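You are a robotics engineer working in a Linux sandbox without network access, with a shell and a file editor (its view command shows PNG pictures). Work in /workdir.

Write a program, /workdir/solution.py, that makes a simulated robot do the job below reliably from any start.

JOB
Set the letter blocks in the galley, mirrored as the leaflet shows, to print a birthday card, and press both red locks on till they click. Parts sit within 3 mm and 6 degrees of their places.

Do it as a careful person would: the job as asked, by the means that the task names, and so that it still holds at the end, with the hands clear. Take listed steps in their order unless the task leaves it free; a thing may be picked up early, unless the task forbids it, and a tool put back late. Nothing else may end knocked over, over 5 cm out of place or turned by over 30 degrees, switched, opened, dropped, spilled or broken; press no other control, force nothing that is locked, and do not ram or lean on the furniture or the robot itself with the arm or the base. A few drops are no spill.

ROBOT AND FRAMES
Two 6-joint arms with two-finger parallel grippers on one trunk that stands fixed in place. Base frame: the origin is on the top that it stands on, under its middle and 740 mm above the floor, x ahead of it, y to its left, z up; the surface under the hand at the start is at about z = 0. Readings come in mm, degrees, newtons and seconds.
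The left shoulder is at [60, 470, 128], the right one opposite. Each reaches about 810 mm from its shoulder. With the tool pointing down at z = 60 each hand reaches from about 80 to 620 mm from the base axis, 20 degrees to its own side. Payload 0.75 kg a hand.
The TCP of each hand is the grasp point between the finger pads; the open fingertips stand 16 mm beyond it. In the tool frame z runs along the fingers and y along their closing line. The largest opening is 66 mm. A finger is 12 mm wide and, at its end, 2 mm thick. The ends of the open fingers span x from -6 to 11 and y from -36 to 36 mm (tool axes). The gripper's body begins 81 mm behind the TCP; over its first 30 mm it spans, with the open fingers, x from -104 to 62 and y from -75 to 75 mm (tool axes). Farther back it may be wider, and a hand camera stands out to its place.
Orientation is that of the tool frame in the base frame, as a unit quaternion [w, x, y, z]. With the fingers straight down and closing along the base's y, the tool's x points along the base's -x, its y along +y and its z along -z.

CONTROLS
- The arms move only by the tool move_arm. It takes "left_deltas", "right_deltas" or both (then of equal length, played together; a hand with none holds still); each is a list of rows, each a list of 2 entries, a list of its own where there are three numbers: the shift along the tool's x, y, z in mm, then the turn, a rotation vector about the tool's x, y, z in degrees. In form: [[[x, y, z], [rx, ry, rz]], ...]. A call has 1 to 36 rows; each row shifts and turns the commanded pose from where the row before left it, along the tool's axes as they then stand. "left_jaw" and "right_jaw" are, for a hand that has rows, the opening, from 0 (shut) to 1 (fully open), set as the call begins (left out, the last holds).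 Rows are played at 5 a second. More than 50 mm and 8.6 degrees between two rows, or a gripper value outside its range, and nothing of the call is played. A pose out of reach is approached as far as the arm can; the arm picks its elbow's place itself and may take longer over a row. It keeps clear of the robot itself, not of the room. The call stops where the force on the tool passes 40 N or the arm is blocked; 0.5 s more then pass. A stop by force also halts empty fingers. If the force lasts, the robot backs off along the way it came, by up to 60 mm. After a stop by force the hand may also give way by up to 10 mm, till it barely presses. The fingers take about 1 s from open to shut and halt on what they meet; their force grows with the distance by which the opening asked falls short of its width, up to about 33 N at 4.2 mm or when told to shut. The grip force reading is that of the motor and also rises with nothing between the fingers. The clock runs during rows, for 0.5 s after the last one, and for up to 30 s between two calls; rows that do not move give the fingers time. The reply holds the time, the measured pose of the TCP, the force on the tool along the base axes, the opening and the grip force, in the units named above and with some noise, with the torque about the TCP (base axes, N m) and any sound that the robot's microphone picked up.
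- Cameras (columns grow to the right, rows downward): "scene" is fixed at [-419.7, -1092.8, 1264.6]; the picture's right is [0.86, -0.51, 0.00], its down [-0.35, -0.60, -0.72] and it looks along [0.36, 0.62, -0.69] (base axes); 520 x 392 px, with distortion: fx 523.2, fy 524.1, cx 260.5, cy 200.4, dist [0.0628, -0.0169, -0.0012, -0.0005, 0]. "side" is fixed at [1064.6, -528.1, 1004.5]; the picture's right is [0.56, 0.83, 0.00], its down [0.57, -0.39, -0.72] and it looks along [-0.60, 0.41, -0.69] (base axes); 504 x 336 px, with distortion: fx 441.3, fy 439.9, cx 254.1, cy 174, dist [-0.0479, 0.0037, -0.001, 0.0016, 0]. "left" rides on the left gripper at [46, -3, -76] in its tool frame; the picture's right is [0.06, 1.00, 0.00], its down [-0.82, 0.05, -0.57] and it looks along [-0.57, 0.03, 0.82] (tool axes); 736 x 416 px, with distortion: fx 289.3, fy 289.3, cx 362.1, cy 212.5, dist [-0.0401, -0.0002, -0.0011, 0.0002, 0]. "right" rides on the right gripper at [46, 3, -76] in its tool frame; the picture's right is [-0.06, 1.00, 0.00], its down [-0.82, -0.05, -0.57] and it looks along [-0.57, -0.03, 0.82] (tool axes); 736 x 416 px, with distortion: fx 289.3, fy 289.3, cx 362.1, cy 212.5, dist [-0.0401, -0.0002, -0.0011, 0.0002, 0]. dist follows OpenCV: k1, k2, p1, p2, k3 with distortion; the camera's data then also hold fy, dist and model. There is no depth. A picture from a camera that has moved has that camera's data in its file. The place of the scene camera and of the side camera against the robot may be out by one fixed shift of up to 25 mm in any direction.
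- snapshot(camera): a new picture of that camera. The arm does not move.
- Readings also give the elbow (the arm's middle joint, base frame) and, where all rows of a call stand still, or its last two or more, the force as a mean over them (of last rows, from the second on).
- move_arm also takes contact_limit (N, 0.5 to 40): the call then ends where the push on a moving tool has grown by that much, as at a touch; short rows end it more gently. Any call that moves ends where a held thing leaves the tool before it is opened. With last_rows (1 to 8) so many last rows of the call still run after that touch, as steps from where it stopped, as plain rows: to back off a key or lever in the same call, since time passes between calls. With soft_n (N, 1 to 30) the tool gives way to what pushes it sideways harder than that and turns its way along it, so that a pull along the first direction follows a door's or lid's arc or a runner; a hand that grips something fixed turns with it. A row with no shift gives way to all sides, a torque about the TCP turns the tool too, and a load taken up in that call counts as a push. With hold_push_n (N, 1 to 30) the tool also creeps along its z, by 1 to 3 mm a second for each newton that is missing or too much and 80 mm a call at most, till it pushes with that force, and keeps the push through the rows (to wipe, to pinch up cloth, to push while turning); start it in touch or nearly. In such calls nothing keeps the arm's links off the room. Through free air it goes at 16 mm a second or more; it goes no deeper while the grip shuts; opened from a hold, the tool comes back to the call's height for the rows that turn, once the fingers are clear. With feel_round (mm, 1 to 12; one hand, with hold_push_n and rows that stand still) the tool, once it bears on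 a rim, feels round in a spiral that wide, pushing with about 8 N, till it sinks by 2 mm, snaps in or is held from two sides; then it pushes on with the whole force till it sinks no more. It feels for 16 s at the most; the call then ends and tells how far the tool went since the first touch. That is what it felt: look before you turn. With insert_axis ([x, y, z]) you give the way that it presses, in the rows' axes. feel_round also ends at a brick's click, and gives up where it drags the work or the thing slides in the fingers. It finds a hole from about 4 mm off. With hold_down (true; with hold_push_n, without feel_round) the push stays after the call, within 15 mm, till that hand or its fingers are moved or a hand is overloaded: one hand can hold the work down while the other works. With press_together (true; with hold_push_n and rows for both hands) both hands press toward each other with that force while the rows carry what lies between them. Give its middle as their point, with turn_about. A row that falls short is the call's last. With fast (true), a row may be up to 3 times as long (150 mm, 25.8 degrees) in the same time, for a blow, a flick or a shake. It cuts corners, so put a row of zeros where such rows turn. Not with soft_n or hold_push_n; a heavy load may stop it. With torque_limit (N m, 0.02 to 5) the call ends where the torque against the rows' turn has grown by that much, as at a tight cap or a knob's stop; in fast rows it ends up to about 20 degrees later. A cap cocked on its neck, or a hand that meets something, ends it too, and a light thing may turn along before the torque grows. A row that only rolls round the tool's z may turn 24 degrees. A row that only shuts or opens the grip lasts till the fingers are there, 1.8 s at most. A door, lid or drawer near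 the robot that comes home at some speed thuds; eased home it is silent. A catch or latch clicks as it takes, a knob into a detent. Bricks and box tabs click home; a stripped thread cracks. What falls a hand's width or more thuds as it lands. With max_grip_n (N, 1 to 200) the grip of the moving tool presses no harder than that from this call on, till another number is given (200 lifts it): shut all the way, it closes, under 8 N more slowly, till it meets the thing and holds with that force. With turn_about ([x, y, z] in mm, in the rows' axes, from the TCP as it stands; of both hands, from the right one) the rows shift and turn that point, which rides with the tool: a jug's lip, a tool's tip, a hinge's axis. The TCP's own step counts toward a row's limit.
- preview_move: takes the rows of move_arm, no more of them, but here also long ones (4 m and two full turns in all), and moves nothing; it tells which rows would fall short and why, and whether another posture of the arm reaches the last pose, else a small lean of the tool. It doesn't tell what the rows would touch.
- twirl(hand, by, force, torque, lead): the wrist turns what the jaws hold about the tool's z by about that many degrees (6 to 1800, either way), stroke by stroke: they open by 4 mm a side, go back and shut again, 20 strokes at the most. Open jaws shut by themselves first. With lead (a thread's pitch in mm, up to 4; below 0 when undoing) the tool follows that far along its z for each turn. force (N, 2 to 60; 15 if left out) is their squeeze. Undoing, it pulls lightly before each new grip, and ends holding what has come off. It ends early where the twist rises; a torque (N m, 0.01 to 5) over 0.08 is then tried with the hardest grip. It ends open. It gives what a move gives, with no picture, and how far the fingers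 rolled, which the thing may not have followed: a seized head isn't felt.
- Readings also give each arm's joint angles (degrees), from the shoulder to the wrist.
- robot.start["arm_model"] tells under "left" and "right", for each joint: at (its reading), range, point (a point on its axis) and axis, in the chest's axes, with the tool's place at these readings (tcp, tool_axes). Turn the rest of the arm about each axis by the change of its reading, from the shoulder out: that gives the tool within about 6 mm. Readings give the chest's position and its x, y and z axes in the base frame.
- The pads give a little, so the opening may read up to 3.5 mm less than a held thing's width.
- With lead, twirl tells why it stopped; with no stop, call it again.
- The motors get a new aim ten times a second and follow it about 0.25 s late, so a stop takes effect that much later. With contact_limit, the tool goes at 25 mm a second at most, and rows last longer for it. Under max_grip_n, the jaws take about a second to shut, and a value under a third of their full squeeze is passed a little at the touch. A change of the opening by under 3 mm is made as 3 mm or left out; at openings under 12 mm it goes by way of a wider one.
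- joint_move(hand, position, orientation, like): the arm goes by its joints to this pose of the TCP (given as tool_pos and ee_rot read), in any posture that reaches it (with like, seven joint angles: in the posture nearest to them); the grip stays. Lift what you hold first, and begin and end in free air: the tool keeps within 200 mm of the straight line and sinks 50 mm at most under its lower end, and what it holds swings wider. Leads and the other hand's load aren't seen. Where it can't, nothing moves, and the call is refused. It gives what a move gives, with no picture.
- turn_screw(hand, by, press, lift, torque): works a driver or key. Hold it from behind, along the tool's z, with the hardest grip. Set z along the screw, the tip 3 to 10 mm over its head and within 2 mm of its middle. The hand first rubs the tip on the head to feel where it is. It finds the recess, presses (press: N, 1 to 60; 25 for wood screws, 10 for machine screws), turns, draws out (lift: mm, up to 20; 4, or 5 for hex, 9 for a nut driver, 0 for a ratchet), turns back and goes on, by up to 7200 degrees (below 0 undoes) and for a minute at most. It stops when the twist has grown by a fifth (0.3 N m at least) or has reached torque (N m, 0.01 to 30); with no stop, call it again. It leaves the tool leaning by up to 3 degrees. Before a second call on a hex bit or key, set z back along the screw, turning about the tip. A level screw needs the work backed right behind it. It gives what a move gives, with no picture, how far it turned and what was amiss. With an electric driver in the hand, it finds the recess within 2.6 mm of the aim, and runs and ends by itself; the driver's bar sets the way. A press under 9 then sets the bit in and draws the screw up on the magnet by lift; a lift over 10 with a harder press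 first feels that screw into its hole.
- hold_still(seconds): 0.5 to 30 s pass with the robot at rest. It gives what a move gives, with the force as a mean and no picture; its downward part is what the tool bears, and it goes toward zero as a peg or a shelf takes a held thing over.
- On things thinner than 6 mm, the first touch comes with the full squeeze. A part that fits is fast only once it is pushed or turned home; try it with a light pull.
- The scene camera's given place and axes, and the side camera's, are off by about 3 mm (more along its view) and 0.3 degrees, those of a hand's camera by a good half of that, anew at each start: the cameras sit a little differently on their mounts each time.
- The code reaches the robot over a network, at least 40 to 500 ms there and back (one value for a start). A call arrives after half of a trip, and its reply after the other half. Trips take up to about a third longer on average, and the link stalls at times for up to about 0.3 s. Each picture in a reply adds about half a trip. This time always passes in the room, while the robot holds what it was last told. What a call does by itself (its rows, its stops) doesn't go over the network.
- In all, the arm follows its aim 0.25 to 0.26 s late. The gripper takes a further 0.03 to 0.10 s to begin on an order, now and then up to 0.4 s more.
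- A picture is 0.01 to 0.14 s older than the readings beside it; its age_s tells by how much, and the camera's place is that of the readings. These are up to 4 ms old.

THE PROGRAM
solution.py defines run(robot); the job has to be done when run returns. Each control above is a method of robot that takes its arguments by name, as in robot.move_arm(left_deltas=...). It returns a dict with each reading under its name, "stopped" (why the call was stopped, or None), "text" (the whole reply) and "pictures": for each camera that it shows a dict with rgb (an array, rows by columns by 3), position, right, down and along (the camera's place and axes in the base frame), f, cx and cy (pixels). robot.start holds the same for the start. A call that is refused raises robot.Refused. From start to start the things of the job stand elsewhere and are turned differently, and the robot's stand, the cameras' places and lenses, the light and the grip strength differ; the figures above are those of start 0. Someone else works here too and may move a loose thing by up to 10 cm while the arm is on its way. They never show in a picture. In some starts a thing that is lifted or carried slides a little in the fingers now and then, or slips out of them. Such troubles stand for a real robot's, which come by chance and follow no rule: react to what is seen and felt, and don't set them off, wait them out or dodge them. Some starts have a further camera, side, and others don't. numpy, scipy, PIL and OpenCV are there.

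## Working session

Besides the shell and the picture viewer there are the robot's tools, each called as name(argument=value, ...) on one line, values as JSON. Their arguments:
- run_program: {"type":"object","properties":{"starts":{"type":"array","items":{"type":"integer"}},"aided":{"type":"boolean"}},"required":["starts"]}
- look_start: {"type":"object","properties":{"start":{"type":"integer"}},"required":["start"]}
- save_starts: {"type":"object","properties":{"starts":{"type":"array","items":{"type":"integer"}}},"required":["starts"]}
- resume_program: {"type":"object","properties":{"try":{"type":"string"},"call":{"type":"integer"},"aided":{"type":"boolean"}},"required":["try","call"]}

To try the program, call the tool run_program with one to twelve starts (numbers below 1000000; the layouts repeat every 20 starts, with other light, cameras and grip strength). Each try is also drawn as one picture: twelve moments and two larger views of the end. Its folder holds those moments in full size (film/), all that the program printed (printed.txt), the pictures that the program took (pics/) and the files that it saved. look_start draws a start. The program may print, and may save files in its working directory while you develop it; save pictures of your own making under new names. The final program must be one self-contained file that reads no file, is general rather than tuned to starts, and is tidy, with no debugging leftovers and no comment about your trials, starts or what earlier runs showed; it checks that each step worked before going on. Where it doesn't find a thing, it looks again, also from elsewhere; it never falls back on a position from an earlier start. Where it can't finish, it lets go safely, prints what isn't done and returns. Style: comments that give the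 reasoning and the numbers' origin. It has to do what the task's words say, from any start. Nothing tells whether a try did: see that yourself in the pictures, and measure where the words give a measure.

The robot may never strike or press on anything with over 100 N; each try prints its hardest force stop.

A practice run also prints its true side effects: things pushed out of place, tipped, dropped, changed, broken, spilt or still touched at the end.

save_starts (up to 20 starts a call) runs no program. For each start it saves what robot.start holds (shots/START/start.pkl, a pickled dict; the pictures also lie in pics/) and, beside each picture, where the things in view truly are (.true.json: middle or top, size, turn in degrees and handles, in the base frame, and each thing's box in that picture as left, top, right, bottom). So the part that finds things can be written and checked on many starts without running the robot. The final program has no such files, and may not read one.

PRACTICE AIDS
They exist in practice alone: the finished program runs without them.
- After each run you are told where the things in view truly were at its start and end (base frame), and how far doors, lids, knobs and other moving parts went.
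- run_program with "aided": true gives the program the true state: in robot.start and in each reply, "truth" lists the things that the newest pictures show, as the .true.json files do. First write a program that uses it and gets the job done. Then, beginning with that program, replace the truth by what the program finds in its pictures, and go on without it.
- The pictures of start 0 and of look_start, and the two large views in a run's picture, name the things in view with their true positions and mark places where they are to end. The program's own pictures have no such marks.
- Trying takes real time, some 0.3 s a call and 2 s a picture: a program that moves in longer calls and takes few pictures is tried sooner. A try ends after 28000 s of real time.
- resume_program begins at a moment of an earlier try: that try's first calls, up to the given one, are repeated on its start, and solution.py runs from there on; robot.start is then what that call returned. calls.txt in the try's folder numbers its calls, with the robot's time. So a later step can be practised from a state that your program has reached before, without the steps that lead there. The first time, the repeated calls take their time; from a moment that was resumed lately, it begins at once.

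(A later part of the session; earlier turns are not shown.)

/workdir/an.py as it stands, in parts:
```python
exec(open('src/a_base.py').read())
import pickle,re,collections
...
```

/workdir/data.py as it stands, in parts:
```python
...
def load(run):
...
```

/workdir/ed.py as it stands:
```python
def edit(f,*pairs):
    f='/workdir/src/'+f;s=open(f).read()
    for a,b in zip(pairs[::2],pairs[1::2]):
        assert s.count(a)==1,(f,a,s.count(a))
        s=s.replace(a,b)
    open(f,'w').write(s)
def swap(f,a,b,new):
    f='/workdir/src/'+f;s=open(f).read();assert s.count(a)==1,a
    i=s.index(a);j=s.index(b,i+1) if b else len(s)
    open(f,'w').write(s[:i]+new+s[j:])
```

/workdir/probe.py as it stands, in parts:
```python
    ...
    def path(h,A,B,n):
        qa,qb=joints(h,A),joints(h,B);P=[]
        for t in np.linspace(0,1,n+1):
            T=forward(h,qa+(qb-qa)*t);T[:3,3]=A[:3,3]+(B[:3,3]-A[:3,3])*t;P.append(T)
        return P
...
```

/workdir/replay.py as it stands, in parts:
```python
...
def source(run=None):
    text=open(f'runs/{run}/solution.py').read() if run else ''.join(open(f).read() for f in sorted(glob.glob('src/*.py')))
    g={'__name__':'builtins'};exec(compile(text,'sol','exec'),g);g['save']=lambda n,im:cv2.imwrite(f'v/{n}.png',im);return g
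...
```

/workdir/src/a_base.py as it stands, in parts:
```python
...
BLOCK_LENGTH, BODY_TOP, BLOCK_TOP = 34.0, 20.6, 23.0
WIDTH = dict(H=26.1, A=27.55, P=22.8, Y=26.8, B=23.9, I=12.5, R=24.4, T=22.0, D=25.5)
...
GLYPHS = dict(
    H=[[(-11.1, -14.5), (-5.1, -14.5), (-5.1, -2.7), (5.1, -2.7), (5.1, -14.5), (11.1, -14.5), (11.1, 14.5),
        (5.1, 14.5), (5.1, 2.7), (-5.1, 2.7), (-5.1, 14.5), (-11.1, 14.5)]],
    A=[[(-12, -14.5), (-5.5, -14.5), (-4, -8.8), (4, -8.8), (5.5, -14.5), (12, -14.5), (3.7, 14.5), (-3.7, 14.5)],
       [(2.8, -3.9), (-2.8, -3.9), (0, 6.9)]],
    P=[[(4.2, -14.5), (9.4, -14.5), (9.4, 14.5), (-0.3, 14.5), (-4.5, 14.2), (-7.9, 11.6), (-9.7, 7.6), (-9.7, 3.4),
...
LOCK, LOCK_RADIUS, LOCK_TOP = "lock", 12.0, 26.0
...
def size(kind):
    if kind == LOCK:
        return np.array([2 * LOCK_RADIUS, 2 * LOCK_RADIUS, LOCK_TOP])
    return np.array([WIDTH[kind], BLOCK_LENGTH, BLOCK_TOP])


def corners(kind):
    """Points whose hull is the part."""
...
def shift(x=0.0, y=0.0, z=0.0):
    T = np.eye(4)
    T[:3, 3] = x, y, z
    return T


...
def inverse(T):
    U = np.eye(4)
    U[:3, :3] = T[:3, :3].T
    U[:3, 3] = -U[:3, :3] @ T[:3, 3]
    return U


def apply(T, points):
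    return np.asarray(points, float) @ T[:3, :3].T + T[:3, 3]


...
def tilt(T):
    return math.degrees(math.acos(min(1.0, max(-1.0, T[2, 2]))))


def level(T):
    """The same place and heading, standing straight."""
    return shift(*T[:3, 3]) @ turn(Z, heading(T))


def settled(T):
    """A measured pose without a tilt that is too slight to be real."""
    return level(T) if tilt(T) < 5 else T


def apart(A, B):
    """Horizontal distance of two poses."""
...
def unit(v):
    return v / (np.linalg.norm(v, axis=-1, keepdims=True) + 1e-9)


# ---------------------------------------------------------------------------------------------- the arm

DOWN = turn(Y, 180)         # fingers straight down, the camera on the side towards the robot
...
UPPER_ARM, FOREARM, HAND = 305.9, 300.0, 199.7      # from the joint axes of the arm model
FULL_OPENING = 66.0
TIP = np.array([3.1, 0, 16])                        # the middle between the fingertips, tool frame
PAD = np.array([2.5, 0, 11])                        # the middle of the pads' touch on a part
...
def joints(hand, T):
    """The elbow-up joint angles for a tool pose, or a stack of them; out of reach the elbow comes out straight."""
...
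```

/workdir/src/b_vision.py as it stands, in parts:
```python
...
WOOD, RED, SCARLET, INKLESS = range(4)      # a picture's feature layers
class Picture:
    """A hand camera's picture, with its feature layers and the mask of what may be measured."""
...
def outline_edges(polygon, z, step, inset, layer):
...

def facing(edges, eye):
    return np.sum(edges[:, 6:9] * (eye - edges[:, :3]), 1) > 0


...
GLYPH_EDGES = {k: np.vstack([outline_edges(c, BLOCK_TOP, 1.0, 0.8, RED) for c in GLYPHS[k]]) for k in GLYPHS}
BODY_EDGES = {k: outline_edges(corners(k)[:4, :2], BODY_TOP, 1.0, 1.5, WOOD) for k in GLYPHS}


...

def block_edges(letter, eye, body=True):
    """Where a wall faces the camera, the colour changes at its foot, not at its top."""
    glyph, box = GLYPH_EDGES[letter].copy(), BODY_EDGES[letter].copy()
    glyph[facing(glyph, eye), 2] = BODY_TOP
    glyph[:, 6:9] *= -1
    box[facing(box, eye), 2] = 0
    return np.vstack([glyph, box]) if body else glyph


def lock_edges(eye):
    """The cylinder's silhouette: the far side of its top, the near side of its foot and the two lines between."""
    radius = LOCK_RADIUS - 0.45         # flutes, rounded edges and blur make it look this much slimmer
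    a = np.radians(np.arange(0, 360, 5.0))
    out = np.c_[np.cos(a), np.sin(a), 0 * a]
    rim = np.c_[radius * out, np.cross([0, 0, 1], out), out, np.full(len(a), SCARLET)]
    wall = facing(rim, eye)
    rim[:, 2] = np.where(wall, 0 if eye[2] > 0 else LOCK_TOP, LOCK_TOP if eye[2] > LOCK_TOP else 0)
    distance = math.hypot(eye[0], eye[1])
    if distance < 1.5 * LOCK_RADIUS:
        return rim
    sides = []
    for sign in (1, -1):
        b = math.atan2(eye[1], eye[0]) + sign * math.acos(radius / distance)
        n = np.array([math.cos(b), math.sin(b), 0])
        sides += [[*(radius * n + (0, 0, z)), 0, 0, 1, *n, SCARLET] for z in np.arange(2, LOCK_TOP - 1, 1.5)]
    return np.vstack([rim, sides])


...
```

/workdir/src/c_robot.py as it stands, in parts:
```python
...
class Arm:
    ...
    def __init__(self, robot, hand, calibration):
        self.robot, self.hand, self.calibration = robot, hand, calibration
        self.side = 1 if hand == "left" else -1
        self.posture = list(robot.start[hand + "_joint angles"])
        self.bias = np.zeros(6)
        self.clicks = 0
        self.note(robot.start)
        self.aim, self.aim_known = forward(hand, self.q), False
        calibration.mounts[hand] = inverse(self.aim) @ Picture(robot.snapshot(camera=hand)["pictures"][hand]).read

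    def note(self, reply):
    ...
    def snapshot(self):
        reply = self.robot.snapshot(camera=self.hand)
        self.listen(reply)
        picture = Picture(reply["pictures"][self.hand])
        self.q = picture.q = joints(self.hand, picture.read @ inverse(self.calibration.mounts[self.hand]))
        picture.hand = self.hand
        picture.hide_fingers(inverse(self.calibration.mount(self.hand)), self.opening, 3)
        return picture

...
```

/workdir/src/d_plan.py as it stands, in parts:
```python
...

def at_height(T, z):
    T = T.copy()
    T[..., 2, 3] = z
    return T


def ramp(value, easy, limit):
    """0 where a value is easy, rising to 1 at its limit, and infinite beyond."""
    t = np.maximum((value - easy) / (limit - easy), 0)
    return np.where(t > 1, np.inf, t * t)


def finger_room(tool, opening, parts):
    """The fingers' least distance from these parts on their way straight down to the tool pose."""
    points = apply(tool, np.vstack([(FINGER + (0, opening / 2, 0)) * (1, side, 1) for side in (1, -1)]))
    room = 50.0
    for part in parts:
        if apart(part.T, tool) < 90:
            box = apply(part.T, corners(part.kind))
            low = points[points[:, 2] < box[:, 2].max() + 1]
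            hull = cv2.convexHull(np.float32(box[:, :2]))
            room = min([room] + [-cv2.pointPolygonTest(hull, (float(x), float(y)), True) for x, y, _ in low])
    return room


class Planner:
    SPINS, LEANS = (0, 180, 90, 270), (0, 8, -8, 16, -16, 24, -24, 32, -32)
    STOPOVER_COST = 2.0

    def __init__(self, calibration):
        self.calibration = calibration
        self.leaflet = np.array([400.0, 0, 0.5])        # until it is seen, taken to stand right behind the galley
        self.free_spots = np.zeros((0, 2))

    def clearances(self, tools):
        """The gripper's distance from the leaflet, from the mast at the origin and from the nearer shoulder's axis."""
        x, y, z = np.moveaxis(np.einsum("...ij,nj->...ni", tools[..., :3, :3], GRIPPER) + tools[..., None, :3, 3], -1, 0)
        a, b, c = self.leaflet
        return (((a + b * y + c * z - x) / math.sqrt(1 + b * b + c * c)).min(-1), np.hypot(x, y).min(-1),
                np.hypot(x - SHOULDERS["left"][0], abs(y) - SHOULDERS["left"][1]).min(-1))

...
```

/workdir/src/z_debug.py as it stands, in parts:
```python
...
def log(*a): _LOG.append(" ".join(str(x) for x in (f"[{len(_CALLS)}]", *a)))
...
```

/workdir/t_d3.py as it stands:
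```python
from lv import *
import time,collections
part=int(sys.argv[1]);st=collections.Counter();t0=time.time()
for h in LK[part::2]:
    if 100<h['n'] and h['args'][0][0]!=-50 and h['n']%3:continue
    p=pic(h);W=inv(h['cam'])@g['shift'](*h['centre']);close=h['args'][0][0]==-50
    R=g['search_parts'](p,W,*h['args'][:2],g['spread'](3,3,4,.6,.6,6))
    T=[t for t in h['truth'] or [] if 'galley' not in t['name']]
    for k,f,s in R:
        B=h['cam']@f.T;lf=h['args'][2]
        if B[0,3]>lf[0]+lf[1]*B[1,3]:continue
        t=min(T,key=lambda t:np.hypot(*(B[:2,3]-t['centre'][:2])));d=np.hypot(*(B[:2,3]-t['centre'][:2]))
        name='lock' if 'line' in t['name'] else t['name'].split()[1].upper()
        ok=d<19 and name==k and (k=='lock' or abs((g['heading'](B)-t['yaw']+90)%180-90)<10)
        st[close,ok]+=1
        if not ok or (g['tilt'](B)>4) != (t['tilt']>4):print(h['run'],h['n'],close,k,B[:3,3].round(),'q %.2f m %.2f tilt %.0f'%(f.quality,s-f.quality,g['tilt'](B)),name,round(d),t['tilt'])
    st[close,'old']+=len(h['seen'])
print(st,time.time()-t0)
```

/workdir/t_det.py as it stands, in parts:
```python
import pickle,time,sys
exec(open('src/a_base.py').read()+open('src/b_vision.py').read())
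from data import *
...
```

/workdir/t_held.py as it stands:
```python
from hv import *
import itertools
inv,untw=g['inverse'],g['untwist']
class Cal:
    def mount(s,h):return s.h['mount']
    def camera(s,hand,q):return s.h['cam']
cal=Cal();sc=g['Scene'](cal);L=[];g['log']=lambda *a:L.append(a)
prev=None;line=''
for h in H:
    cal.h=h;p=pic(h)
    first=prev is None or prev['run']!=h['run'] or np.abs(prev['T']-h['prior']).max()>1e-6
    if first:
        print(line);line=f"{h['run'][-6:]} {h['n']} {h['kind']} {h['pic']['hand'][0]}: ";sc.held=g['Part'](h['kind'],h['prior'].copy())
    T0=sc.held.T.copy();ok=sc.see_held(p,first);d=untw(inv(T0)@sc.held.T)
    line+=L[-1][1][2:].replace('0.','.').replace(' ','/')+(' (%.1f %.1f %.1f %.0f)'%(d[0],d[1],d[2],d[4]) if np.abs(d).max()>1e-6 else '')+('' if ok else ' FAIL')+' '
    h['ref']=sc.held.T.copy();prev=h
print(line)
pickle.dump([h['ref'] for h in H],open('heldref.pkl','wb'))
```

```bash
cd /workdir; sed -n '/^\[61[5-9]\]/,/^\[66[5-9]\]/p' runs/014_start20/log.txt | grep -E "galley|held|peck" | cut -c1-130; python3 - <<'E'
import pickle,numpy as np
s,c=pickle.load(open('runs/014_start20/log.pkl','rb'))[:2]
for i in (618,620,626,627,628,629,630,631,636,639,640,641,646):
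    n,k,r=c[i]
    t=r.get('truth') or []
    print(i+1,n,r.get('time'),r.get('right_tool_pos') or np.round(r['pictures']['right']['position'],1),r.get('right_wrist_force'),[(x['centre'],x['yaw'],x['tilt']) for x in t if 'galley' in x['name'] or ('line' in x['name'] and x['centre'][2]>22)])
E
```

```text
[616]     held q 0.29 0.66 [-0.58  1.26 -1.41 -0.09 -0.08  0.  ] 
[619]     held q 0.63 0.65 [-0.46  0.07 -0.26 -0.   -0.48 -0.  ] 
[619]     galley right doubt 0.8 q 1.00 n 195 ends 33/33 True [-0.44 -0.19 -0.34 -0.03  0.01  0.01]
[621]     held q 0.58 0.63 [-0.57  0.11  0.06  0.   -0.24 -0.  ] 
[621]     galley right doubt 0.9 q 0.99 n 164 ends 33/33 True [-0.13  0.07 -0.28  0.   -0.02  0.  ]
[631]     held q 0.58 0.58 [-0.69  0.15  0.09  0.    0.27  0.  ] 
[631]     galley right doubt 0.9 q 1.00 n 153 ends 32/32 True [-0.11  0.28 -0.19 -0.02 -0.01  0.06]
[631]   peck [0. 0.] [ 2.49 -3.84 14.39  0.23 -1.12 -0.22]
[641]     held q 0.46 0.56 [-0.72  0.19  0.2   0.01  0.24  0.  ] 
[641]     galley right doubt 0.9 q 1.00 n 154 ends 32/32 True [ 0.01 -0.28 -0.32  0.01 -0.03 -0.01]
[641]   peck [0. 0.] [ 2.6  -3.32 14.38 -0.45 -0.32  0.04]
[647]     held q 0.53 0.62 [-0.81  0.2   0.42  0.    0.14  0.  ] 
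[647]     galley right doubt 0.9 q 1.00 n 159 ends 34/34 True [-0.06 -0.04 -0.21  0.01 -0.03  0.02]
[647]   peck [-1.3  0. ] [ 1.17 -1.44 13.4   0.32  0.01  0.18]
[656]     held q 0.51 0.57 [-1.21  0.22  1.33  0.    0.36  0.  ] 
[656]     galley right doubt 0.9 q 1.00 n 154 ends 32/32 True [ 0.3   0.   -0.06 -0.02 -0.05  0.05]
[656]   peck [1.3 0. ] [ 2.81 -3.58 13.91 -0.38 -0.26  0.02]
[663]     held q 0.52 0.55 [-1.05  0.2   1.17  0.    0.45  0.  ] 
[663]     galley right doubt 0.9 q 0.99 n 156 ends 33/33 True [-0.13 -0.09 -0.34  0.02 -0.01 -0.1 ]
[663]   peck [0.  1.3] [ 2.5  -2.48 13.6   0.57 -0.13  0.24]
619 snapshot None [ 348.1 -126.1  151.7] None [([269.0, -50.0, 10.0], 154.0, 0), ([314.0, -103.0, 60.0], -62.0, 0)]
621 snapshot None [ 348.3 -126.6  129.7] None [([269.0, -50.0, 10.0], 154.0, 0), ([315.0, -103.0, 38.0], -62.0, 0)]
627 move_arm 831.8 [311.9, -99.9, 50.0] [-3.0, -3.4, -0.7] [([269.0, -50.0, 10.0], 154.0, 0), ([313.0, -103.0, 36.0], -62.0, 1)]
628 move_arm 833.2 [312.4, -98.3, 46.9] [-3.8, -4.9, 4.7] [([269.0, -50.0, 10.0], 154.0, 0), ([313.0, -101.0, 33.0], -62.0, 1)]
629 move_arm 834.5 [312.5, -98.2, 46.9] [-4.6, -6.1, 7.1] [([269.0, -50.0, 10.0], 154.0, 0), ([313.0, -101.0, 33.0], -62.0, 1)]
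630 move_arm 836.0 [312.7, -97.6, 46.9] [-4.2, -5.6, 11.5] [([269.0, -50.0, 10.0], 154.0, 0), ([314.0, -101.0, 33.0], -63.0, 1)]
631 snapshot None [ 348.6 -124.6  124.1] None [([269.0, -50.0, 10.0], 154.0, 0), ([314.0, -101.0, 33.0], -63.0, 1)]
632 move_arm 837.8 [311.4, -101.3, 47.1] [0.4, -0.3, -6.2] [([269.0, -50.0, 10.0], 154.0, 0), ([312.0, -105.0, 33.0], -63.0, 2)]
637 move_arm 843.6 [311.4, -100.5, 50.2] [-3.1, -3.4, -1.7] [([269.0, -50.0, 10.0], 154.0, 0), ([312.0, -103.0, 36.0], -62.0, 1)]
640 move_arm 847.9 [311.9, -98.0, 46.8] [-2.5, -3.5, 10.7] [([269.0, -50.0, 10.0], 154.0, 0), ([313.0, -101.0, 33.0], -62.0, 1)]
641 snapshot None [ 346.7 -125.   124.5] None [([269.0, -50.0, 10.0], 154.0, 0), ([313.0, -101.0, 33.0], -62.0, 1)]
642 move_arm 849.6 [311.9, -102.0, 47.5] [2.8, 0.4, -4.7] [([269.0, -50.0, 10.0], 154.0, 0), ([313.0, -105.0, 34.0], -63.0, 2)]
647 snapshot None [ 347.4 -125.7  124. ] None [([269.0, -50.0, 10.0], 154.0, 0), ([314.0, -103.0, 32.0], -62.0, 2)]
```

```bash
cd /workdir; python3 - <<'E'
from replay import *
import json
g=source();R=g['Rotation']
for run in ('014_start20','014_start27','013_start2','013_start9'):
    s,c=pickle.load(open(f'runs/{run}/log.pkl','rb'))[:2]
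    for k,h in enumerate(('left','right')):
        def tool(r):
            w,*x=r[h+'_ee_rot'];return g['pose'](R.from_quat([*x,w]),r[h+'_tool_pos'])
        def cam(d):return g['pose'](R.from_matrix(np.array([d['right'],d['down'],d['along']]).T),d['position'])
        d=json.load(open(f'runs/{run}/pics/000_{h}.json'))
        m0=g['inverse'](tool(s))@cam(d);m1=g['inverse'](tool(s))@cam(c[k][2]['pictures'][h])
        ms=[g['untwist'](g['inverse'](tool(c[i-1][2]))@cam(c[i][2]['pictures'][h])@g['inverse'](m0)) for i in range(5,len(c)) if c[i][0]=='snapshot' and h in c[i][2]['pictures'] and c[i-1][0]=='move_arm']
        print(run,h,m0[:3,3],'snapshot-start',g['untwist'](m1@g['inverse'](m0)),'later',np.mean(ms,0),np.std(ms,0))
E
```

```text
014_start20 left [ 46.75  -2.04 -76.01] snapshot-start [ 0.    0.22  0.   -0.    0.   -0.03] later [-0.48 -0.62  0.15 -0.06  0.01  0.01] [0.64 0.76 0.4  0.08 0.08 0.06]
014_start20 right [ 47.12   3.8  -76.9 ] snapshot-start [ 0.77  0.09  0.02  0.09  0.27 -0.02] later [-1.07 -0.87  0.06 -0.03  0.03 -0.06] [0.99 0.95 0.32 0.07 0.07 0.09]
014_start27 left [ 46.84  -3.21 -75.8 ] snapshot-start [ 0.    0.12  0.    0.    0.   -0.02] later [-0.39  0.17  0.03 -0.02 -0.03 -0.02] [0.43 0.76 0.23 0.06 0.06 0.06]
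014_start27 right [ 46.98   1.9  -76.8 ] snapshot-start [ 0.04  0.09  0.02  0.02  0.03 -0.02] later [-0.29  0.33 -0.03 -0.01  0.05  0.02] [0.52 0.8  0.27 0.06 0.07 0.06]
013_start2 left [ 45.44  -3.35 -75.73] snapshot-start [ 0.1   0.12  0.    0.    0.   -0.02] later [ 0.66  0.41 -0.06 -0.07  0.01  0.01] [0.9  0.78 0.46 0.07 0.07 0.09]
013_start2 right [ 45.61   1.93 -76.8 ] snapshot-start [-0.11 -0.19 -0.11  0.08 -0.01 -0.02] later [ 0.53  0.32 -0.09 -0.   -0.   -0.08] [0.93 0.91 0.34 0.06 0.06 0.1 ]
013_start9 left [ 45.33  -3.14 -76.02] snapshot-start [ 0.    0.12  0.    0.   -0.   -0.02] later [ 1.06  0.45  0.27  0.   -0.01 -0.03] [0.85 0.74 0.27 0.06 0.07 0.08]
013_start9 right [ 45.55   1.77 -77.12] snapshot-start [-0.08  0.42  0.01 -0.06  0.02 -0.04] later [ 1.37  1.03  0.36  0.08  0.15 -0.02] [1.15 0.97 0.3  0.05 0.07 0.07]
```

```bash
cd /workdir; python3 - <<'E'
from replay import *
import json
g=source();R=g['Rotation']
for run in ('014_start20','014_start27','013_start2','013_start9'):
    s,c=pickle.load(open(f'runs/{run}/log.pkl','rb'))[:2]
    for k,h in enumerate(('left','right')):
        def tool(r):
            w,*x=r[h+'_ee_rot'];return g['pose'](R.from_quat([*x,w]),r[h+'_tool_pos'])
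        def cam(d):return g['pose'](R.from_matrix(np.array([d['right'],d['down'],d['along']]).T),d['position'])
        P=[(tool(c[i-1][2]),cam(c[i][2]['pictures'][h])) for i in range(5,len(c)) if c[i][0]=='snapshot' and h in c[i][2]['pictures'] and c[i-1][0]=='move_arm']
        A=np.vstack([np.c_[T[:3,:3],np.eye(3)] for T,C in P]);b=np.concatenate([C[:3,3]-T[:3,3] for T,C in P])
        x=np.linalg.lstsq(A,b,rcond=None)[0];res=(b-A@x).reshape(-1,3)
        M0=P[0][0][:3,:3].T@P[0][1][:3,:3]
        b2=np.concatenate([R.from_matrix(C[:3,:3]@M0.T@T[:3,:3].T).as_rotvec(degrees=True) for T,C in P])
        x2=np.linalg.lstsq(A,b2,rcond=None)[0];res2=(b2-A@x2).reshape(-1,3)
        M=R.from_rotvec(x2[:3],degrees=True).as_matrix()@M0
        print(run,h,'m,e',x,'res',res.std(0),np.abs(res).max(),'rot e',x2[3:],res2.std(0));print('    ',np.round(M.T,4).tolist())
print(c[5][2].keys() if c[5][0]=='snapshot' else c[6][2].keys(), c[0][2]['pictures']['left'].keys())
E
```

```text
014_start20 left m,e [ 46.39  -2.79 -75.78  -0.44   0.85  -0.  ] res [0.31 0.29 0.41] 2.0562054753176966 rot e [-0.04 -0.03 -0.02] [0.07 0.08 0.06]
     [[0.06, 0.9982, 0.0001], [-0.8166, 0.0492, -0.5751], [-0.574, 0.0345, 0.8181]]
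014_start20 right m,e [ 46.45   2.83 -75.94  -0.59   1.29   0.97] res [0.29 0.34 0.31] 1.2957014649236172 rot e [-0.04 -0.04 -0.07] [0.07 0.05 0.09]
     [[-0.0587, 0.9983, 0.0001], [-0.8167, -0.048, -0.5751], [-0.5741, -0.0339, 0.8181]]
014_start27 left m,e [ 46.42  -2.77 -75.98  -0.32  -0.79  -0.11] res [0.2  0.22 0.23] 0.8095872875260168 rot e [-0.04  0.02 -0.04] [0.05 0.06 0.06]
     [[0.0598, 0.9982, 0.0001], [-0.8167, 0.049, -0.575], [-0.574, 0.0343, 0.8182]]
014_start27 right m,e [ 46.41   2.77 -75.99  -0.52  -0.93   0.82] res [0.22 0.22 0.27] 0.686103980848948 rot e [-0.05  0.01  0.01] [0.05 0.06 0.06]
     [[-0.0609, 0.9981, -0.0003], [-0.8166, -0.05, -0.575], [-0.574, -0.0348, 0.8181]]
013_start2 left m,e [ 46.35  -2.77 -75.93   0.69  -0.87  -0.15] res [0.36 0.39 0.47] 2.611376361370631 rot e [-0.03  0.01 -0.06] [0.07 0.07 0.09]
     [[0.061, 0.9981, 0.0001], [-0.8166, 0.05, -0.5751], [-0.574, 0.035, 0.8181]]
013_start2 right m,e [ 46.46   2.78 -76.3    0.91  -0.96   0.64] res [0.35 0.42 0.32] 1.1652559248587955 rot e [-0.05  0.02  0.06] [0.06 0.05 0.1 ]
     [[-0.0608, 0.9982, -0.0001], [-0.8166, -0.0498, -0.575], [-0.574, -0.0349, 0.8181]]
013_start9 left m,e [ 46.47  -2.74 -76.07   0.84  -0.62  -0.29] res [0.26 0.26 0.26] 0.7821576212385115 rot e [-0.01 -0.05 -0.01] [0.05 0.06 0.08]
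     [[0.06, 0.9982, 0.0001], [-0.8166, 0.0491, -0.5752], [-0.5741, 0.0345, 0.818]]
013_start9 right m,e [ 46.39   2.78 -76.16   1.1   -0.84   0.82] res [0.27 0.24 0.26] 0.8427431774104264 rot e [-0.01 -0.06 -0.02] [0.04 0.05 0.07]
     [[-0.0595, 0.9982, 0.0001], [-0.8168, -0.0486, -0.5749], [-0.5739, -0.0342, 0.8182]]
dict_keys(['stopped', 'text', 'taken', 'truth', 'pictures']) dict_keys(['position', 'right', 'down', 'along', 'f', 'cx', 'cy', 'fy', 'dist', 'model', 'age_s'])
```

```bash
cd /workdir; cp -r src src_014; python3 - <<'E'
import sys;sys.path.insert(0,'/workdir')
from ed import *
# ---- camera place
edit('a_base.py',"FULL_OPENING = 66.0\n","CAMERAS = dict(left=(46.4, -2.8, -76.0), right=(46.4, 2.8, -76.0))      # in the tool frame\nFULL_OPENING = 66.0\n",
'''def settled(T):
    """A measured pose without a tilt that is too slight to be real."""
    return level(T) if tilt(T) < 5 else T


''','',
'''# ---------------------------------------------------------------------------------------------- the arm
''','''def at_height(T, z):
    T = T.copy()
    T[..., 2, 3] = z
    return T


def lowest_at(kind, T, z):
    """A part's pose, raised or lowered so that its lowest point is at z."""
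    return shift(z=z - apply(T, corners(kind))[:, 2].min()) @ T


def footing(kind, T):
    """How a part lies: a frame under its middle with z up, given in its own frame, and its size along those axes.

    If the part isn't upright, x is the side that has to come up next."""
    up = T[2, :3].copy()
    if kind == LOCK and abs(up[Z]) < 0.7:
        up = unit(up * (1, 1, 0))
    else:
        up = np.sign(up) * (abs(up) == abs(up).max())
    ahead = np.array([1, 0, 0] if abs(up[Z]) > 0.5 else [0, 0, 1])
    F = shift(z=size(kind)[Z] / 2)
    F[:3, :3] = np.array([ahead, np.cross(up, ahead), up]).T
    extent = np.linalg.norm(F[:3, :3] * size(kind)[:, None], axis=0)
    return F @ shift(z=-extent[Z] / 2), extent


def upright(T):
    return T[2, 2] > 0.7


def middle(kind, T):
    return T @ shift(z=size(kind)[Z] / 2)


def settled(kind, T):
    """A part's measured pose without a tilt that is too slight to be real."""
    F, _ = footing(kind, T)
    return level(T @ F) @ inverse(F) if tilt(T @ F) < 5 else T


# ---------------------------------------------------------------------------------------------- the arm
''')
swap('d_plan.py','def at_height(T, z):','def ramp','')
edit('c_robot.py','''        self.posture = list(robot.start[hand + "_joint angles"])
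''','',
'''        calibration.mounts[hand] = inverse(self.aim) @ Picture(robot.snapshot(camera=hand)["pictures"][hand]).read
''','''        # The place that comes with a picture is off by a fixed shift in the base frame, unlike the tool's readings.
        read = Picture(robot.start["pictures"][hand]).read
        self.correction = shift(*(apply(self.aim, CAMERAS[hand]) - read[:3, 3]))
        calibration.mounts[hand] = inverse(self.aim) @ self.correction @ read
''',
"joints(self.hand, picture.read @ inverse(self.calibration.mounts[self.hand]))","joints(self.hand, self.correction @ picture.read @ inverse(self.calibration.mounts[self.hand]))")
# ---- general block model
edit('b_vision.py','''BODY_EDGES = {k: outline_edges(corners(k)[:4, :2], BODY_TOP, 1.0, 1.5, WOOD) for k in GLYPHS}
''','''BODY_EDGES = {k: box_edges(np.array([WIDTH[k], BLOCK_LENGTH, BODY_TOP])) for k in GLYPHS}
''','''def facing(edges, eye):''','''def box_edges(extent):
    """The twelve edges of a box that stands on the origin, each with the normals of its two faces."""
    rows, normals, axes = [], [], np.eye(3)
    for k, s, t in itertools.product(range(3), (1, -1), (1, -1)):
        a, b = s * axes[k - 1], t * axes[k - 2]
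        for along in np.linspace(-1, 1, round(extent[k] - 3)) * (extent[k] / 2 - 2):
            rows.append([*((a + b + axes[Z]) * extent / 2 + along * axes[k]), *axes[k], *(a + b), WOOD])
            normals.append([a, b])
    return np.array(rows), np.array(normals)


def facing(edges, eye):''')
swap('b_vision.py','def block_edges','def lock_edges','''def block_edges(letter, eye, body=True):
    """The letter, unless it is seen edge on or from behind, and the body's silhouette."""
    glyph = GLYPH_EDGES[letter].copy()
    glyph[facing(glyph, eye), 2] = BODY_TOP         # where the letter's wall is seen, the colour changes at its foot
    glyph[:, 6:9] *= -1
    box, normals = BODY_EDGES[letter]
    seen = np.einsum("nij,nj->ni", normals, eye - box[:, :3]) > 0
    box = box[seen[:, 0] != seen[:, 1]]
    if unit(eye - (0, 0, BLOCK_TOP))[Z] < 0.25:
        return box
    return np.vstack([glyph, box]) if body else glyph


''')
E
python3 t_held.py | cut -c1-150 | awk 'NR%4==0'; python3 t_held.py | grep -c FAIL;  python3 t_held.py | grep -E '\).*\(' | cut -c1-150;  python3 t_d3.py 0 > v/o0.txt & python3 t_d3.py 1 > v/o1.txt; wait; tail -n 12 v/o0.txt v/o1.txt
```

```text
start0 156 P r: .04/.86 (-1.7 1.8 -0.4 0) .59/.58 .77/.77 .76/.78 .71/.72 .73/.72 .71/.72 .84/.83 .84/.83 .80/.82 .85/.86 
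start0 320 I r: .47/.84 (-0.1 -1.6 -0.0 0) .70/.69 .93/.93 .93/.91 .84/.85 .91/.91 .81/.81 .90/.90 .90/.90 
start0 491 I r: .45/.75 (-0.5 -1.7 -0.8 -0) .75/.75 .91/.91 .90/.90 .84/.84 .81/.81 .84/.84 .82/.82 .87/.85 .85/.85 .84/.84 
start2 88 H l: .91/.90 (0.2 0.4 -0.6 0) .56/.56 .87/.87 .84/.84 .84/.82 .88/.88 
start2 194 P r: .24/.81 (2.0 -0.3 -0.2 0) .58/.62 .53/.55 .80/.80 
start2 329 P r: .22/.87 (1.5 -0.4 -0.5 1) .66/.67 .70/.71 .63/.64 .63/.64 .61/.64 .63/.65 .61/.63 .68/.71 
start2 468 I r: .81/.87 (0.5 0.3 -0.3 -1) .66/.66 .75/.74 .78/.72 .76/.76 .78/.78 .71/.72 
start7 129 A l: .82/.82 (-0.3 -0.1 -0.8 -1) .73/.73 .84/.84 .77/.77 .79/.79 
start7 265 B r: .67/.69 (-0.6 0.1 -0.8 0) .72/.71 .83/.82 .87/.86 .67/.68 
start7 461 I r: .25/.67 (-1.7 -0.1 -0.7 0) .69/.69 .90/.90 .90/.90 .90/.90 .90/.90 .90/.90 .90/.90 .90/.90 .90/.90 .90/.90 .90/.88 .84/.82 .81/.81 
start7 609 D r: .75/.75 (0.1 0.2 -0.5 0) .69/.67 .67/.66 .65/.66 .66/.65 .74/.75 .64/.66 .62/.62 .72/.73 
start7 756 lock r: .76/.78 (0.1 0.1 -1.2 -1) .63/.58 .61/.59 .59/.58 
start9 194 A l: .28/.87 (-1.3 -0.0 -0.8 -1) .57/.56 .75/.77 .78/.78 .74/.77 .77/.77 
start9 315 B r: .78/.82 (0.5 -0.1 -0.5 1) .65/.64 .78/.79 .77/.76 .83/.84 
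start9 455 R l: .20/.78 (-1.8 0.2 -0.1 1) .63/.64 .77/.77 .76/.75 .72/.72 .77/.77 
0
start7 195 P r: .94/.94 (0.2 -0.0 -0.1 1) .35/.66 (-0.0 0.0 -2.2 -1) .71/.73 .72/.75 .77/.78 .75/.79 .79/.80 .77/.76 .73/.75 .75/.77 
start7 345 I r: .84/.84 (-0.4 -0.0 0.0 -0) .27/.76 (-0.2 -0.0 -2.7 1) .90/.90 .90/.90 .90/.90 .90/.90 .88/.88 .87/.87 .88/.87 .88/.90 .90/.90 .90/.90 
==> v/o0.txt <==
013_start0 358 True I [220.   7.   7.] q 0.98 m 0.80 tilt 16 I 7 0
013_start0 401 True I [215.  14.   6.] q 0.97 m 0.77 tilt 10 I 5 0
013_start0 484 True I [213.  22.   9.] q 0.99 m 0.79 tilt 15 I 7 0
Counter({(np.False_, True): 141, (np.False_, 'old'): 115, (True, True): 82, (True, 'old'): 68}) 107.40091943740845

==> v/o1.txt <==
013_start0 61 False I [ 287. -402.    4.] q 0.69 m 0.74 tilt 0 H 3 0
Counter({(np.False_, True): 149, (np.False_, 'old'): 128, (True, True): 70, (True, 'old'): 62, (np.False_, False): 1}) 108.24447059631348
```

```bash
cd /workdir && ls && wc -l src/*.py && cat src/a_base.py
```

```text
all.pkl
an.py
an2.py
an3.py
brief.sh
build.py
cam.py
camerr.py
collect.py
collect_held.py
collect_look.py
data.py
ed.py
eng.py
fing.py
fr.py
fr2.py
gal.pkl
galcal.py
glyph0.py
glyph1.py
glyphs.pkl
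glyphs0.py
heldA.pkl
heldB.pkl
heldlock.pkl
heldref.pkl
hv.py
kin.py
kinerr.py
leaf.py
lookA.pkl
lookB.pkl
looklock.pkl
lv.py
p.py
p2.py
p3.py
pecks.py
pics
pins.py
probe.py
probe2.py
replay.py
runs
shots
solution.py
src
src_014
start0
t_d1.py
t_d2.py
t_d3.py
t_det.py
t_held.py
t_plan.py
tr.py
trace.py
up.py
v
  240 src/a_base.py
  429 src/b_vision.py
  271 src/c_robot.py
  186 src/d_plan.py
  163 src/e_scene.py
  473 src/f_job.py
   31 src/z_debug.py
 1793 total
"""Sets HAPPY BIRTHDAY in the type galley and presses the two line locks on.

The arms are soft and their readings are degrees off, while a block has under a millimetre of play in
its channel. So the galley, whose shape is known, serves as the ruler: every picture of it refines
a model of the arm's errors, and each part is steered home by pictures that show both it and the galley.

Lengths are in mm and angles in degrees. A pose is a 4 x 4 matrix. The sizes of the parts and of the
fingers are measured in the hand cameras' pictures; those of the gripper come from the robot's description.
"""
import itertools
import math
import re
from dataclasses import dataclass

import cv2
import numpy as np
from scipy.spatial.transform import Rotation

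# ---------------------------------------------------------------------------------------------- the parts

# Galley frame: origin on the table under its middle, x towards the closed end.
RAIL_TOP, FLOOR = 14.0, 6.0
CHANNEL_Y, CHANNEL_HALF = 29.05, 17.75
GALLEY_OUTLINE = [(-124.6, -60), (124, -60), (124, 60), (-124.6, 60), (-124.6, 46.8), (75.6, 46.8), (75.6, 11.3),
                  (-124.6, 11.3), (-124.6, -11.3), (107.3, -11.3), (107.3, -46.8), (-124.6, -46.8)]
PIN_TOP = 20.0
# The leaflet starts each word at its channel's end stop and ends it at the lock's pin: word, y, stop x, pin x.
LINES = [("HAPPY", CHANNEL_Y, 75.6, -65.2), ("BIRTHDAY", -CHANNEL_Y, 107.3, -96.4)]

# Block frame: origin under its middle, y up the letter. Set right, it is parallel to the galley frame.
BLOCK_LENGTH, BODY_TOP, BLOCK_TOP = 34.0, 20.6, 23.0
WIDTH = dict(H=26.1, A=27.55, P=22.8, Y=26.8, B=23.9, I=12.5, R=24.4, T=22.0, D=25.5)
LETTER_GAP = 0.2            # between the blocks in the leaflet's view from above
# The raised, mirrored letters: outlines run anticlockwise, holes clockwise.
GLYPHS = dict(
    H=[[(-11.1, -14.5), (-5.1, -14.5), (-5.1, -2.7), (5.1, -2.7), (5.1, -14.5), (11.1, -14.5), (11.1, 14.5),
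        (5.1, 14.5), (5.1, 2.7), (-5.1, 2.7), (-5.1, 14.5), (-11.1, 14.5)]],
    A=[[(-12, -14.5), (-5.5, -14.5), (-4, -8.8), (4, -8.8), (5.5, -14.5), (12, -14.5), (3.7, 14.5), (-3.7, 14.5)],
       [(2.8, -3.9), (-2.8, -3.9), (0, 6.9)]],
    P=[[(4.2, -14.5), (9.4, -14.5), (9.4, 14.5), (-0.3, 14.5), (-4.5, 14.2), (-7.9, 11.6), (-9.7, 7.6), (-9.7, 3.4),
        (-7.9, -0.5), (-4.6, -3), (-0.2, -3.5), (4.2, -3.5)],
       [(4.2, 9.5), (4.2, 1.5), (-0.3, 1.4), (-3.4, 2), (-4.9, 5.5), (-3.4, 9.1), (-0.3, 9.7)]],
    Y=[[(-3.25, -14.5), (3.25, -14.5), (3.25, -2.3), (11.6, 14.5), (4.85, 14.5), (0, 3.6), (-4.85, 14.5),
        (-11.6, 14.5), (-3.25, -2.3)]],
    B=[[(9.7, -14.5), (9.7, 14.5), (-0.7, 14.5), (-4.9, 13.9), (-8.1, 10.9), (-9.3, 7), (-8.5, 3.2), (-6.8, 0.9),
        (-9.7, -3), (-10.2, -7.2), (-8.8, -11.1), (-5.4, -14), (-1.2, -14.5)],
       [(4.3, 9.8), (4.3, 2.7), (-0.2, 2.5), (-3, 3.1), (-4.2, 6.3), (-3.1, 9.3), (-0.2, 10)],
       [(4.3, -2.2), (4.3, -9.7), (-0.8, -10), (-3.8, -9.2), (-5, -5.8), (-3.7, -2.7), (-0.7, -1.9)]],
    I=[[(-4.4, -14.5), (4.4, -14.5), (4.4, 14.5), (-4.4, 14.5)]],
    R=[[(4.6, -14.5), (10.3, -14.5), (10.3, 14.5), (-0.6, 14.5), (-4.7, 14), (-8.2, 11.2), (-9.9, 7.7), (-10, 3.6),
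        (-8.2, -0.2), (-4.3, -3.4), (-10.5, -14.5), (-4.3, -14.5), (0.3, -3.6), (4.6, -3.6)],
       [(4.6, 9.5), (4.6, 1.5), (-0.3, 1.4), (-3.6, 2), (-5.2, 5.5), (-3.6, 9), (-0.3, 9.7)]],
    T=[[(-2.6, -14.5), (2.6, -14.5), (2.6, 9.5), (9.15, 9.5), (9.15, 14.5), (-9.15, 14.5), (-9.15, 9.5), (-2.6, 9.5)]],
    D=[[(10.6, -14.5), (10.6, 14.5), (2.9, 14.5), (-2.1, 14.1), (-6.4, 11.5), (-9.2, 7.6), (-10.7, 2.5),
        (-10.7, -2.5), (-9.2, -7.6), (-6.4, -11.5), (-2.1, -14.1), (2.9, -14.5)],
       [(4.8, 9.2), (4.8, -9.2), (2.3, -9.8), (-1.5, -8.9), (-4.3, -5), (-5.2, 0), (-4.3, 5), (-1.5, 8.9), (2.3, 9.8)]])
SYMMETRIC = "HI"            # the same after half a turn
LOCK, LOCK_RADIUS, LOCK_TOP = "lock", 12.0, 26.0
TRAY_FLOOR = 5.0


def size(kind):
    if kind == LOCK:
        return np.array([2 * LOCK_RADIUS, 2 * LOCK_RADIUS, LOCK_TOP])
    return np.array([WIDTH[kind], BLOCK_LENGTH, BLOCK_TOP])


def corners(kind):
    """Points whose hull is the part."""
    w, l, h = size(kind)
    if kind == LOCK:
        ring = [(w / 2 * math.cos(a), w / 2 * math.sin(a)) for a in np.arange(12) * math.pi / 6]
    else:
        ring = [(-w / 2, -l / 2), (w / 2, -l / 2), (w / 2, l / 2), (-w / 2, l / 2)]
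    return np.array([(x, y, z) for z in (0, h) for x, y in ring])


# ---------------------------------------------------------------------------------------------- poses

X, Y, Z = range(3)


def turn(axis, angle):
    c, s = math.cos(math.radians(angle)), math.sin(math.radians(angle))
    i, j = (axis + 1) % 3, (axis + 2) % 3
    T = np.eye(4)
    T[i, i], T[j, j], T[j, i], T[i, j] = c, c, s, -s
    return T


def shift(x=0.0, y=0.0, z=0.0):
    T = np.eye(4)
    T[:3, 3] = x, y, z
    return T


def pose(rotation, position):
    T = shift(*position)
    T[:3, :3] = rotation.as_matrix()
    return T


def inverse(T):
    U = np.eye(4)
    U[:3, :3] = T[:3, :3].T
    U[:3, 3] = -U[:3, :3] @ T[:3, 3]
    return U


def apply(T, points):
    return np.asarray(points, float) @ T[:3, :3].T + T[:3, 3]


def twist(v):
    """The pose for a shift and a rotation vector."""
    return pose(Rotation.from_rotvec(v[3:], degrees=True), v[:3])


def untwist(T):
    return np.r_[T[:3, 3], Rotation.from_matrix(T[:3, :3]).as_rotvec(degrees=True)]


def heading(T):
    return math.degrees(math.atan2(T[1, 0] - T[0, 1], T[0, 0] + T[1, 1]))


def tilt(T):
    return math.degrees(math.acos(min(1.0, max(-1.0, T[2, 2]))))


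def level(T):
    """The same place and heading, standing straight."""
    return shift(*T[:3, 3]) @ turn(Z, heading(T))


def apart(A, B):
    """Horizontal distance of two poses."""
    return math.hypot(A[0, 3] - B[0, 3], A[1, 3] - B[1, 3])


def unit(v):
    return v / (np.linalg.norm(v, axis=-1, keepdims=True) + 1e-9)


def at_height(T, z):
    T = T.copy()
    T[..., 2, 3] = z
    return T


def lowest_at(kind, T, z):
    """A part's pose, raised or lowered so that its lowest point is at z."""
    return shift(z=z - apply(T, corners(kind))[:, 2].min()) @ T


def footing(kind, T):
    """How a part lies: a frame under its middle with z up, given in its own frame, and its size along those axes.

    If the part isn't upright, x is the side that has to come up next."""
    up = T[2, :3].copy()
    if kind == LOCK and abs(up[Z]) < 0.7:
        up = unit(up * (1, 1, 0))
    else:
        up = np.sign(up) * (abs(up) == abs(up).max())
    ahead = np.array([1, 0, 0] if abs(up[Z]) > 0.5 else [0, 0, 1])
    F = shift(z=size(kind)[Z] / 2)
    F[:3, :3] = np.array([ahead, np.cross(up, ahead), up]).T
    extent = np.linalg.norm(F[:3, :3] * size(kind)[:, None], axis=0)
    return F @ shift(z=-extent[Z] / 2), extent


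def upright(T):
    return T[2, 2] > 0.7


def middle(kind, T):
    return T @ shift(z=size(kind)[Z] / 2)


def settled(kind, T):
    """A part's measured pose without a tilt that is too slight to be real."""
    F, _ = footing(kind, T)
    return level(T @ F) @ inverse(F) if tilt(T @ F) < 5 else T


# ---------------------------------------------------------------------------------------------- the arm

DOWN = turn(Y, 180)         # fingers straight down, the camera on the side towards the robot
SHOULDERS = dict(left=(60, 470, 128), right=(60, -470, 128))
UPPER_ARM, FOREARM, HAND = 305.9, 300.0, 199.7      # from the joint axes of the arm model
CAMERAS = dict(left=(46.4, -2.8, -76.0), right=(46.4, 2.8, -76.0))      # in the tool frame
FULL_OPENING = 66.0
TIP = np.array([3.1, 0, 16])                        # the middle between the fingertips, tool frame
PAD = np.array([2.5, 0, 11])                        # the middle of the pads' touch on a part


def forward(hand, q):
    """Tool pose for: waist, shoulder (up), elbow (down), forearm roll, wrist bend (down), tool roll."""
    return (shift(*SHOULDERS[hand]) @ turn(Z, q[0]) @ turn(Y, -q[1]) @ shift(UPPER_ARM) @ turn(Y, q[2])
            @ shift(FOREARM) @ turn(X, q[3]) @ turn(Y, q[4]) @ turn(X, q[5]) @ shift(HAND) @ turn(Y, 90))


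def joints(hand, T):
    """The elbow-up joint angles for a tool pose, or a stack of them; out of reach the elbow comes out straight."""
    w = np.moveaxis(T[..., :3, 3] - T[..., :3, 2] * HAND - SHOULDERS[hand], -1, 0)
    bend = np.arccos(np.clip((np.sum(w * w, 0) - UPPER_ARM ** 2 - FOREARM ** 2) / (2 * UPPER_ARM * FOREARM), -1, 1))
    rise = np.arctan2(w[2], np.hypot(w[0], w[1])) + np.arctan2(FOREARM * np.sin(bend), UPPER_ARM + FOREARM * np.cos(bend))
    waist, dip = np.arctan2(w[1], w[0]), bend - rise
    along = np.stack([np.cos(waist) * np.cos(dip), np.sin(waist) * np.cos(dip), -np.sin(dip)], -1)      # the forearm
    across = np.stack([-np.sin(waist), np.cos(waist), 0 * waist], -1)
    (xa, ya, za), (_, _, zb), (_, _, zc) = (np.einsum("...i,...ij->j...", v, T[..., :3, :3])
                                            for v in (along, across, np.cross(along, across)))
    return np.degrees(np.stack([waist, rise, bend, np.arctan2(zb, -zc), np.arccos(np.clip(za, -1, 1)),
                                np.arctan2(ya, -xa)], -1))


def joint_path(hand, a, b, step):
    """Joint angles from a to b, both included, that carry the TCP along a straight line in steps of at most step mm.

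    The rolls go by their joints, so that they take the way round that their range allows."""
    start, end = forward(hand, a)[:3, 3], forward(hand, b)[:3, 3]
    swing = max(np.abs(b - a)[3:].max(), abs(b[0] - a[0]), Rotation.from_matrix(
        forward(hand, a)[:3, :3].T @ forward(hand, b)[:3, :3]).magnitude() * 180 / math.pi)
    path = [a]
    for t in np.linspace(0, 1, 1 + math.ceil(max(np.linalg.norm(end - start) / step, swing / 6, 1)))[1:-1]:
        q = a + (b - a) * t
        for _ in range(4):
            T = forward(hand, q)
            T[:3, 3] = start + (end - start) * t
            arm = joints(hand, T)[:3]
            q[4] += (q[2] - q[1]) - (arm[2] - arm[1])
            q[:3] = arm
        path.append(q)
    return path + [b]


def levers(q):
    """How level upper arm, forearm and hand lie: their weights load the joints in this proportion."""
    return np.cos(np.radians([q[1], q[2] - q[1], q[4] + q[2] - q[1]]))
```

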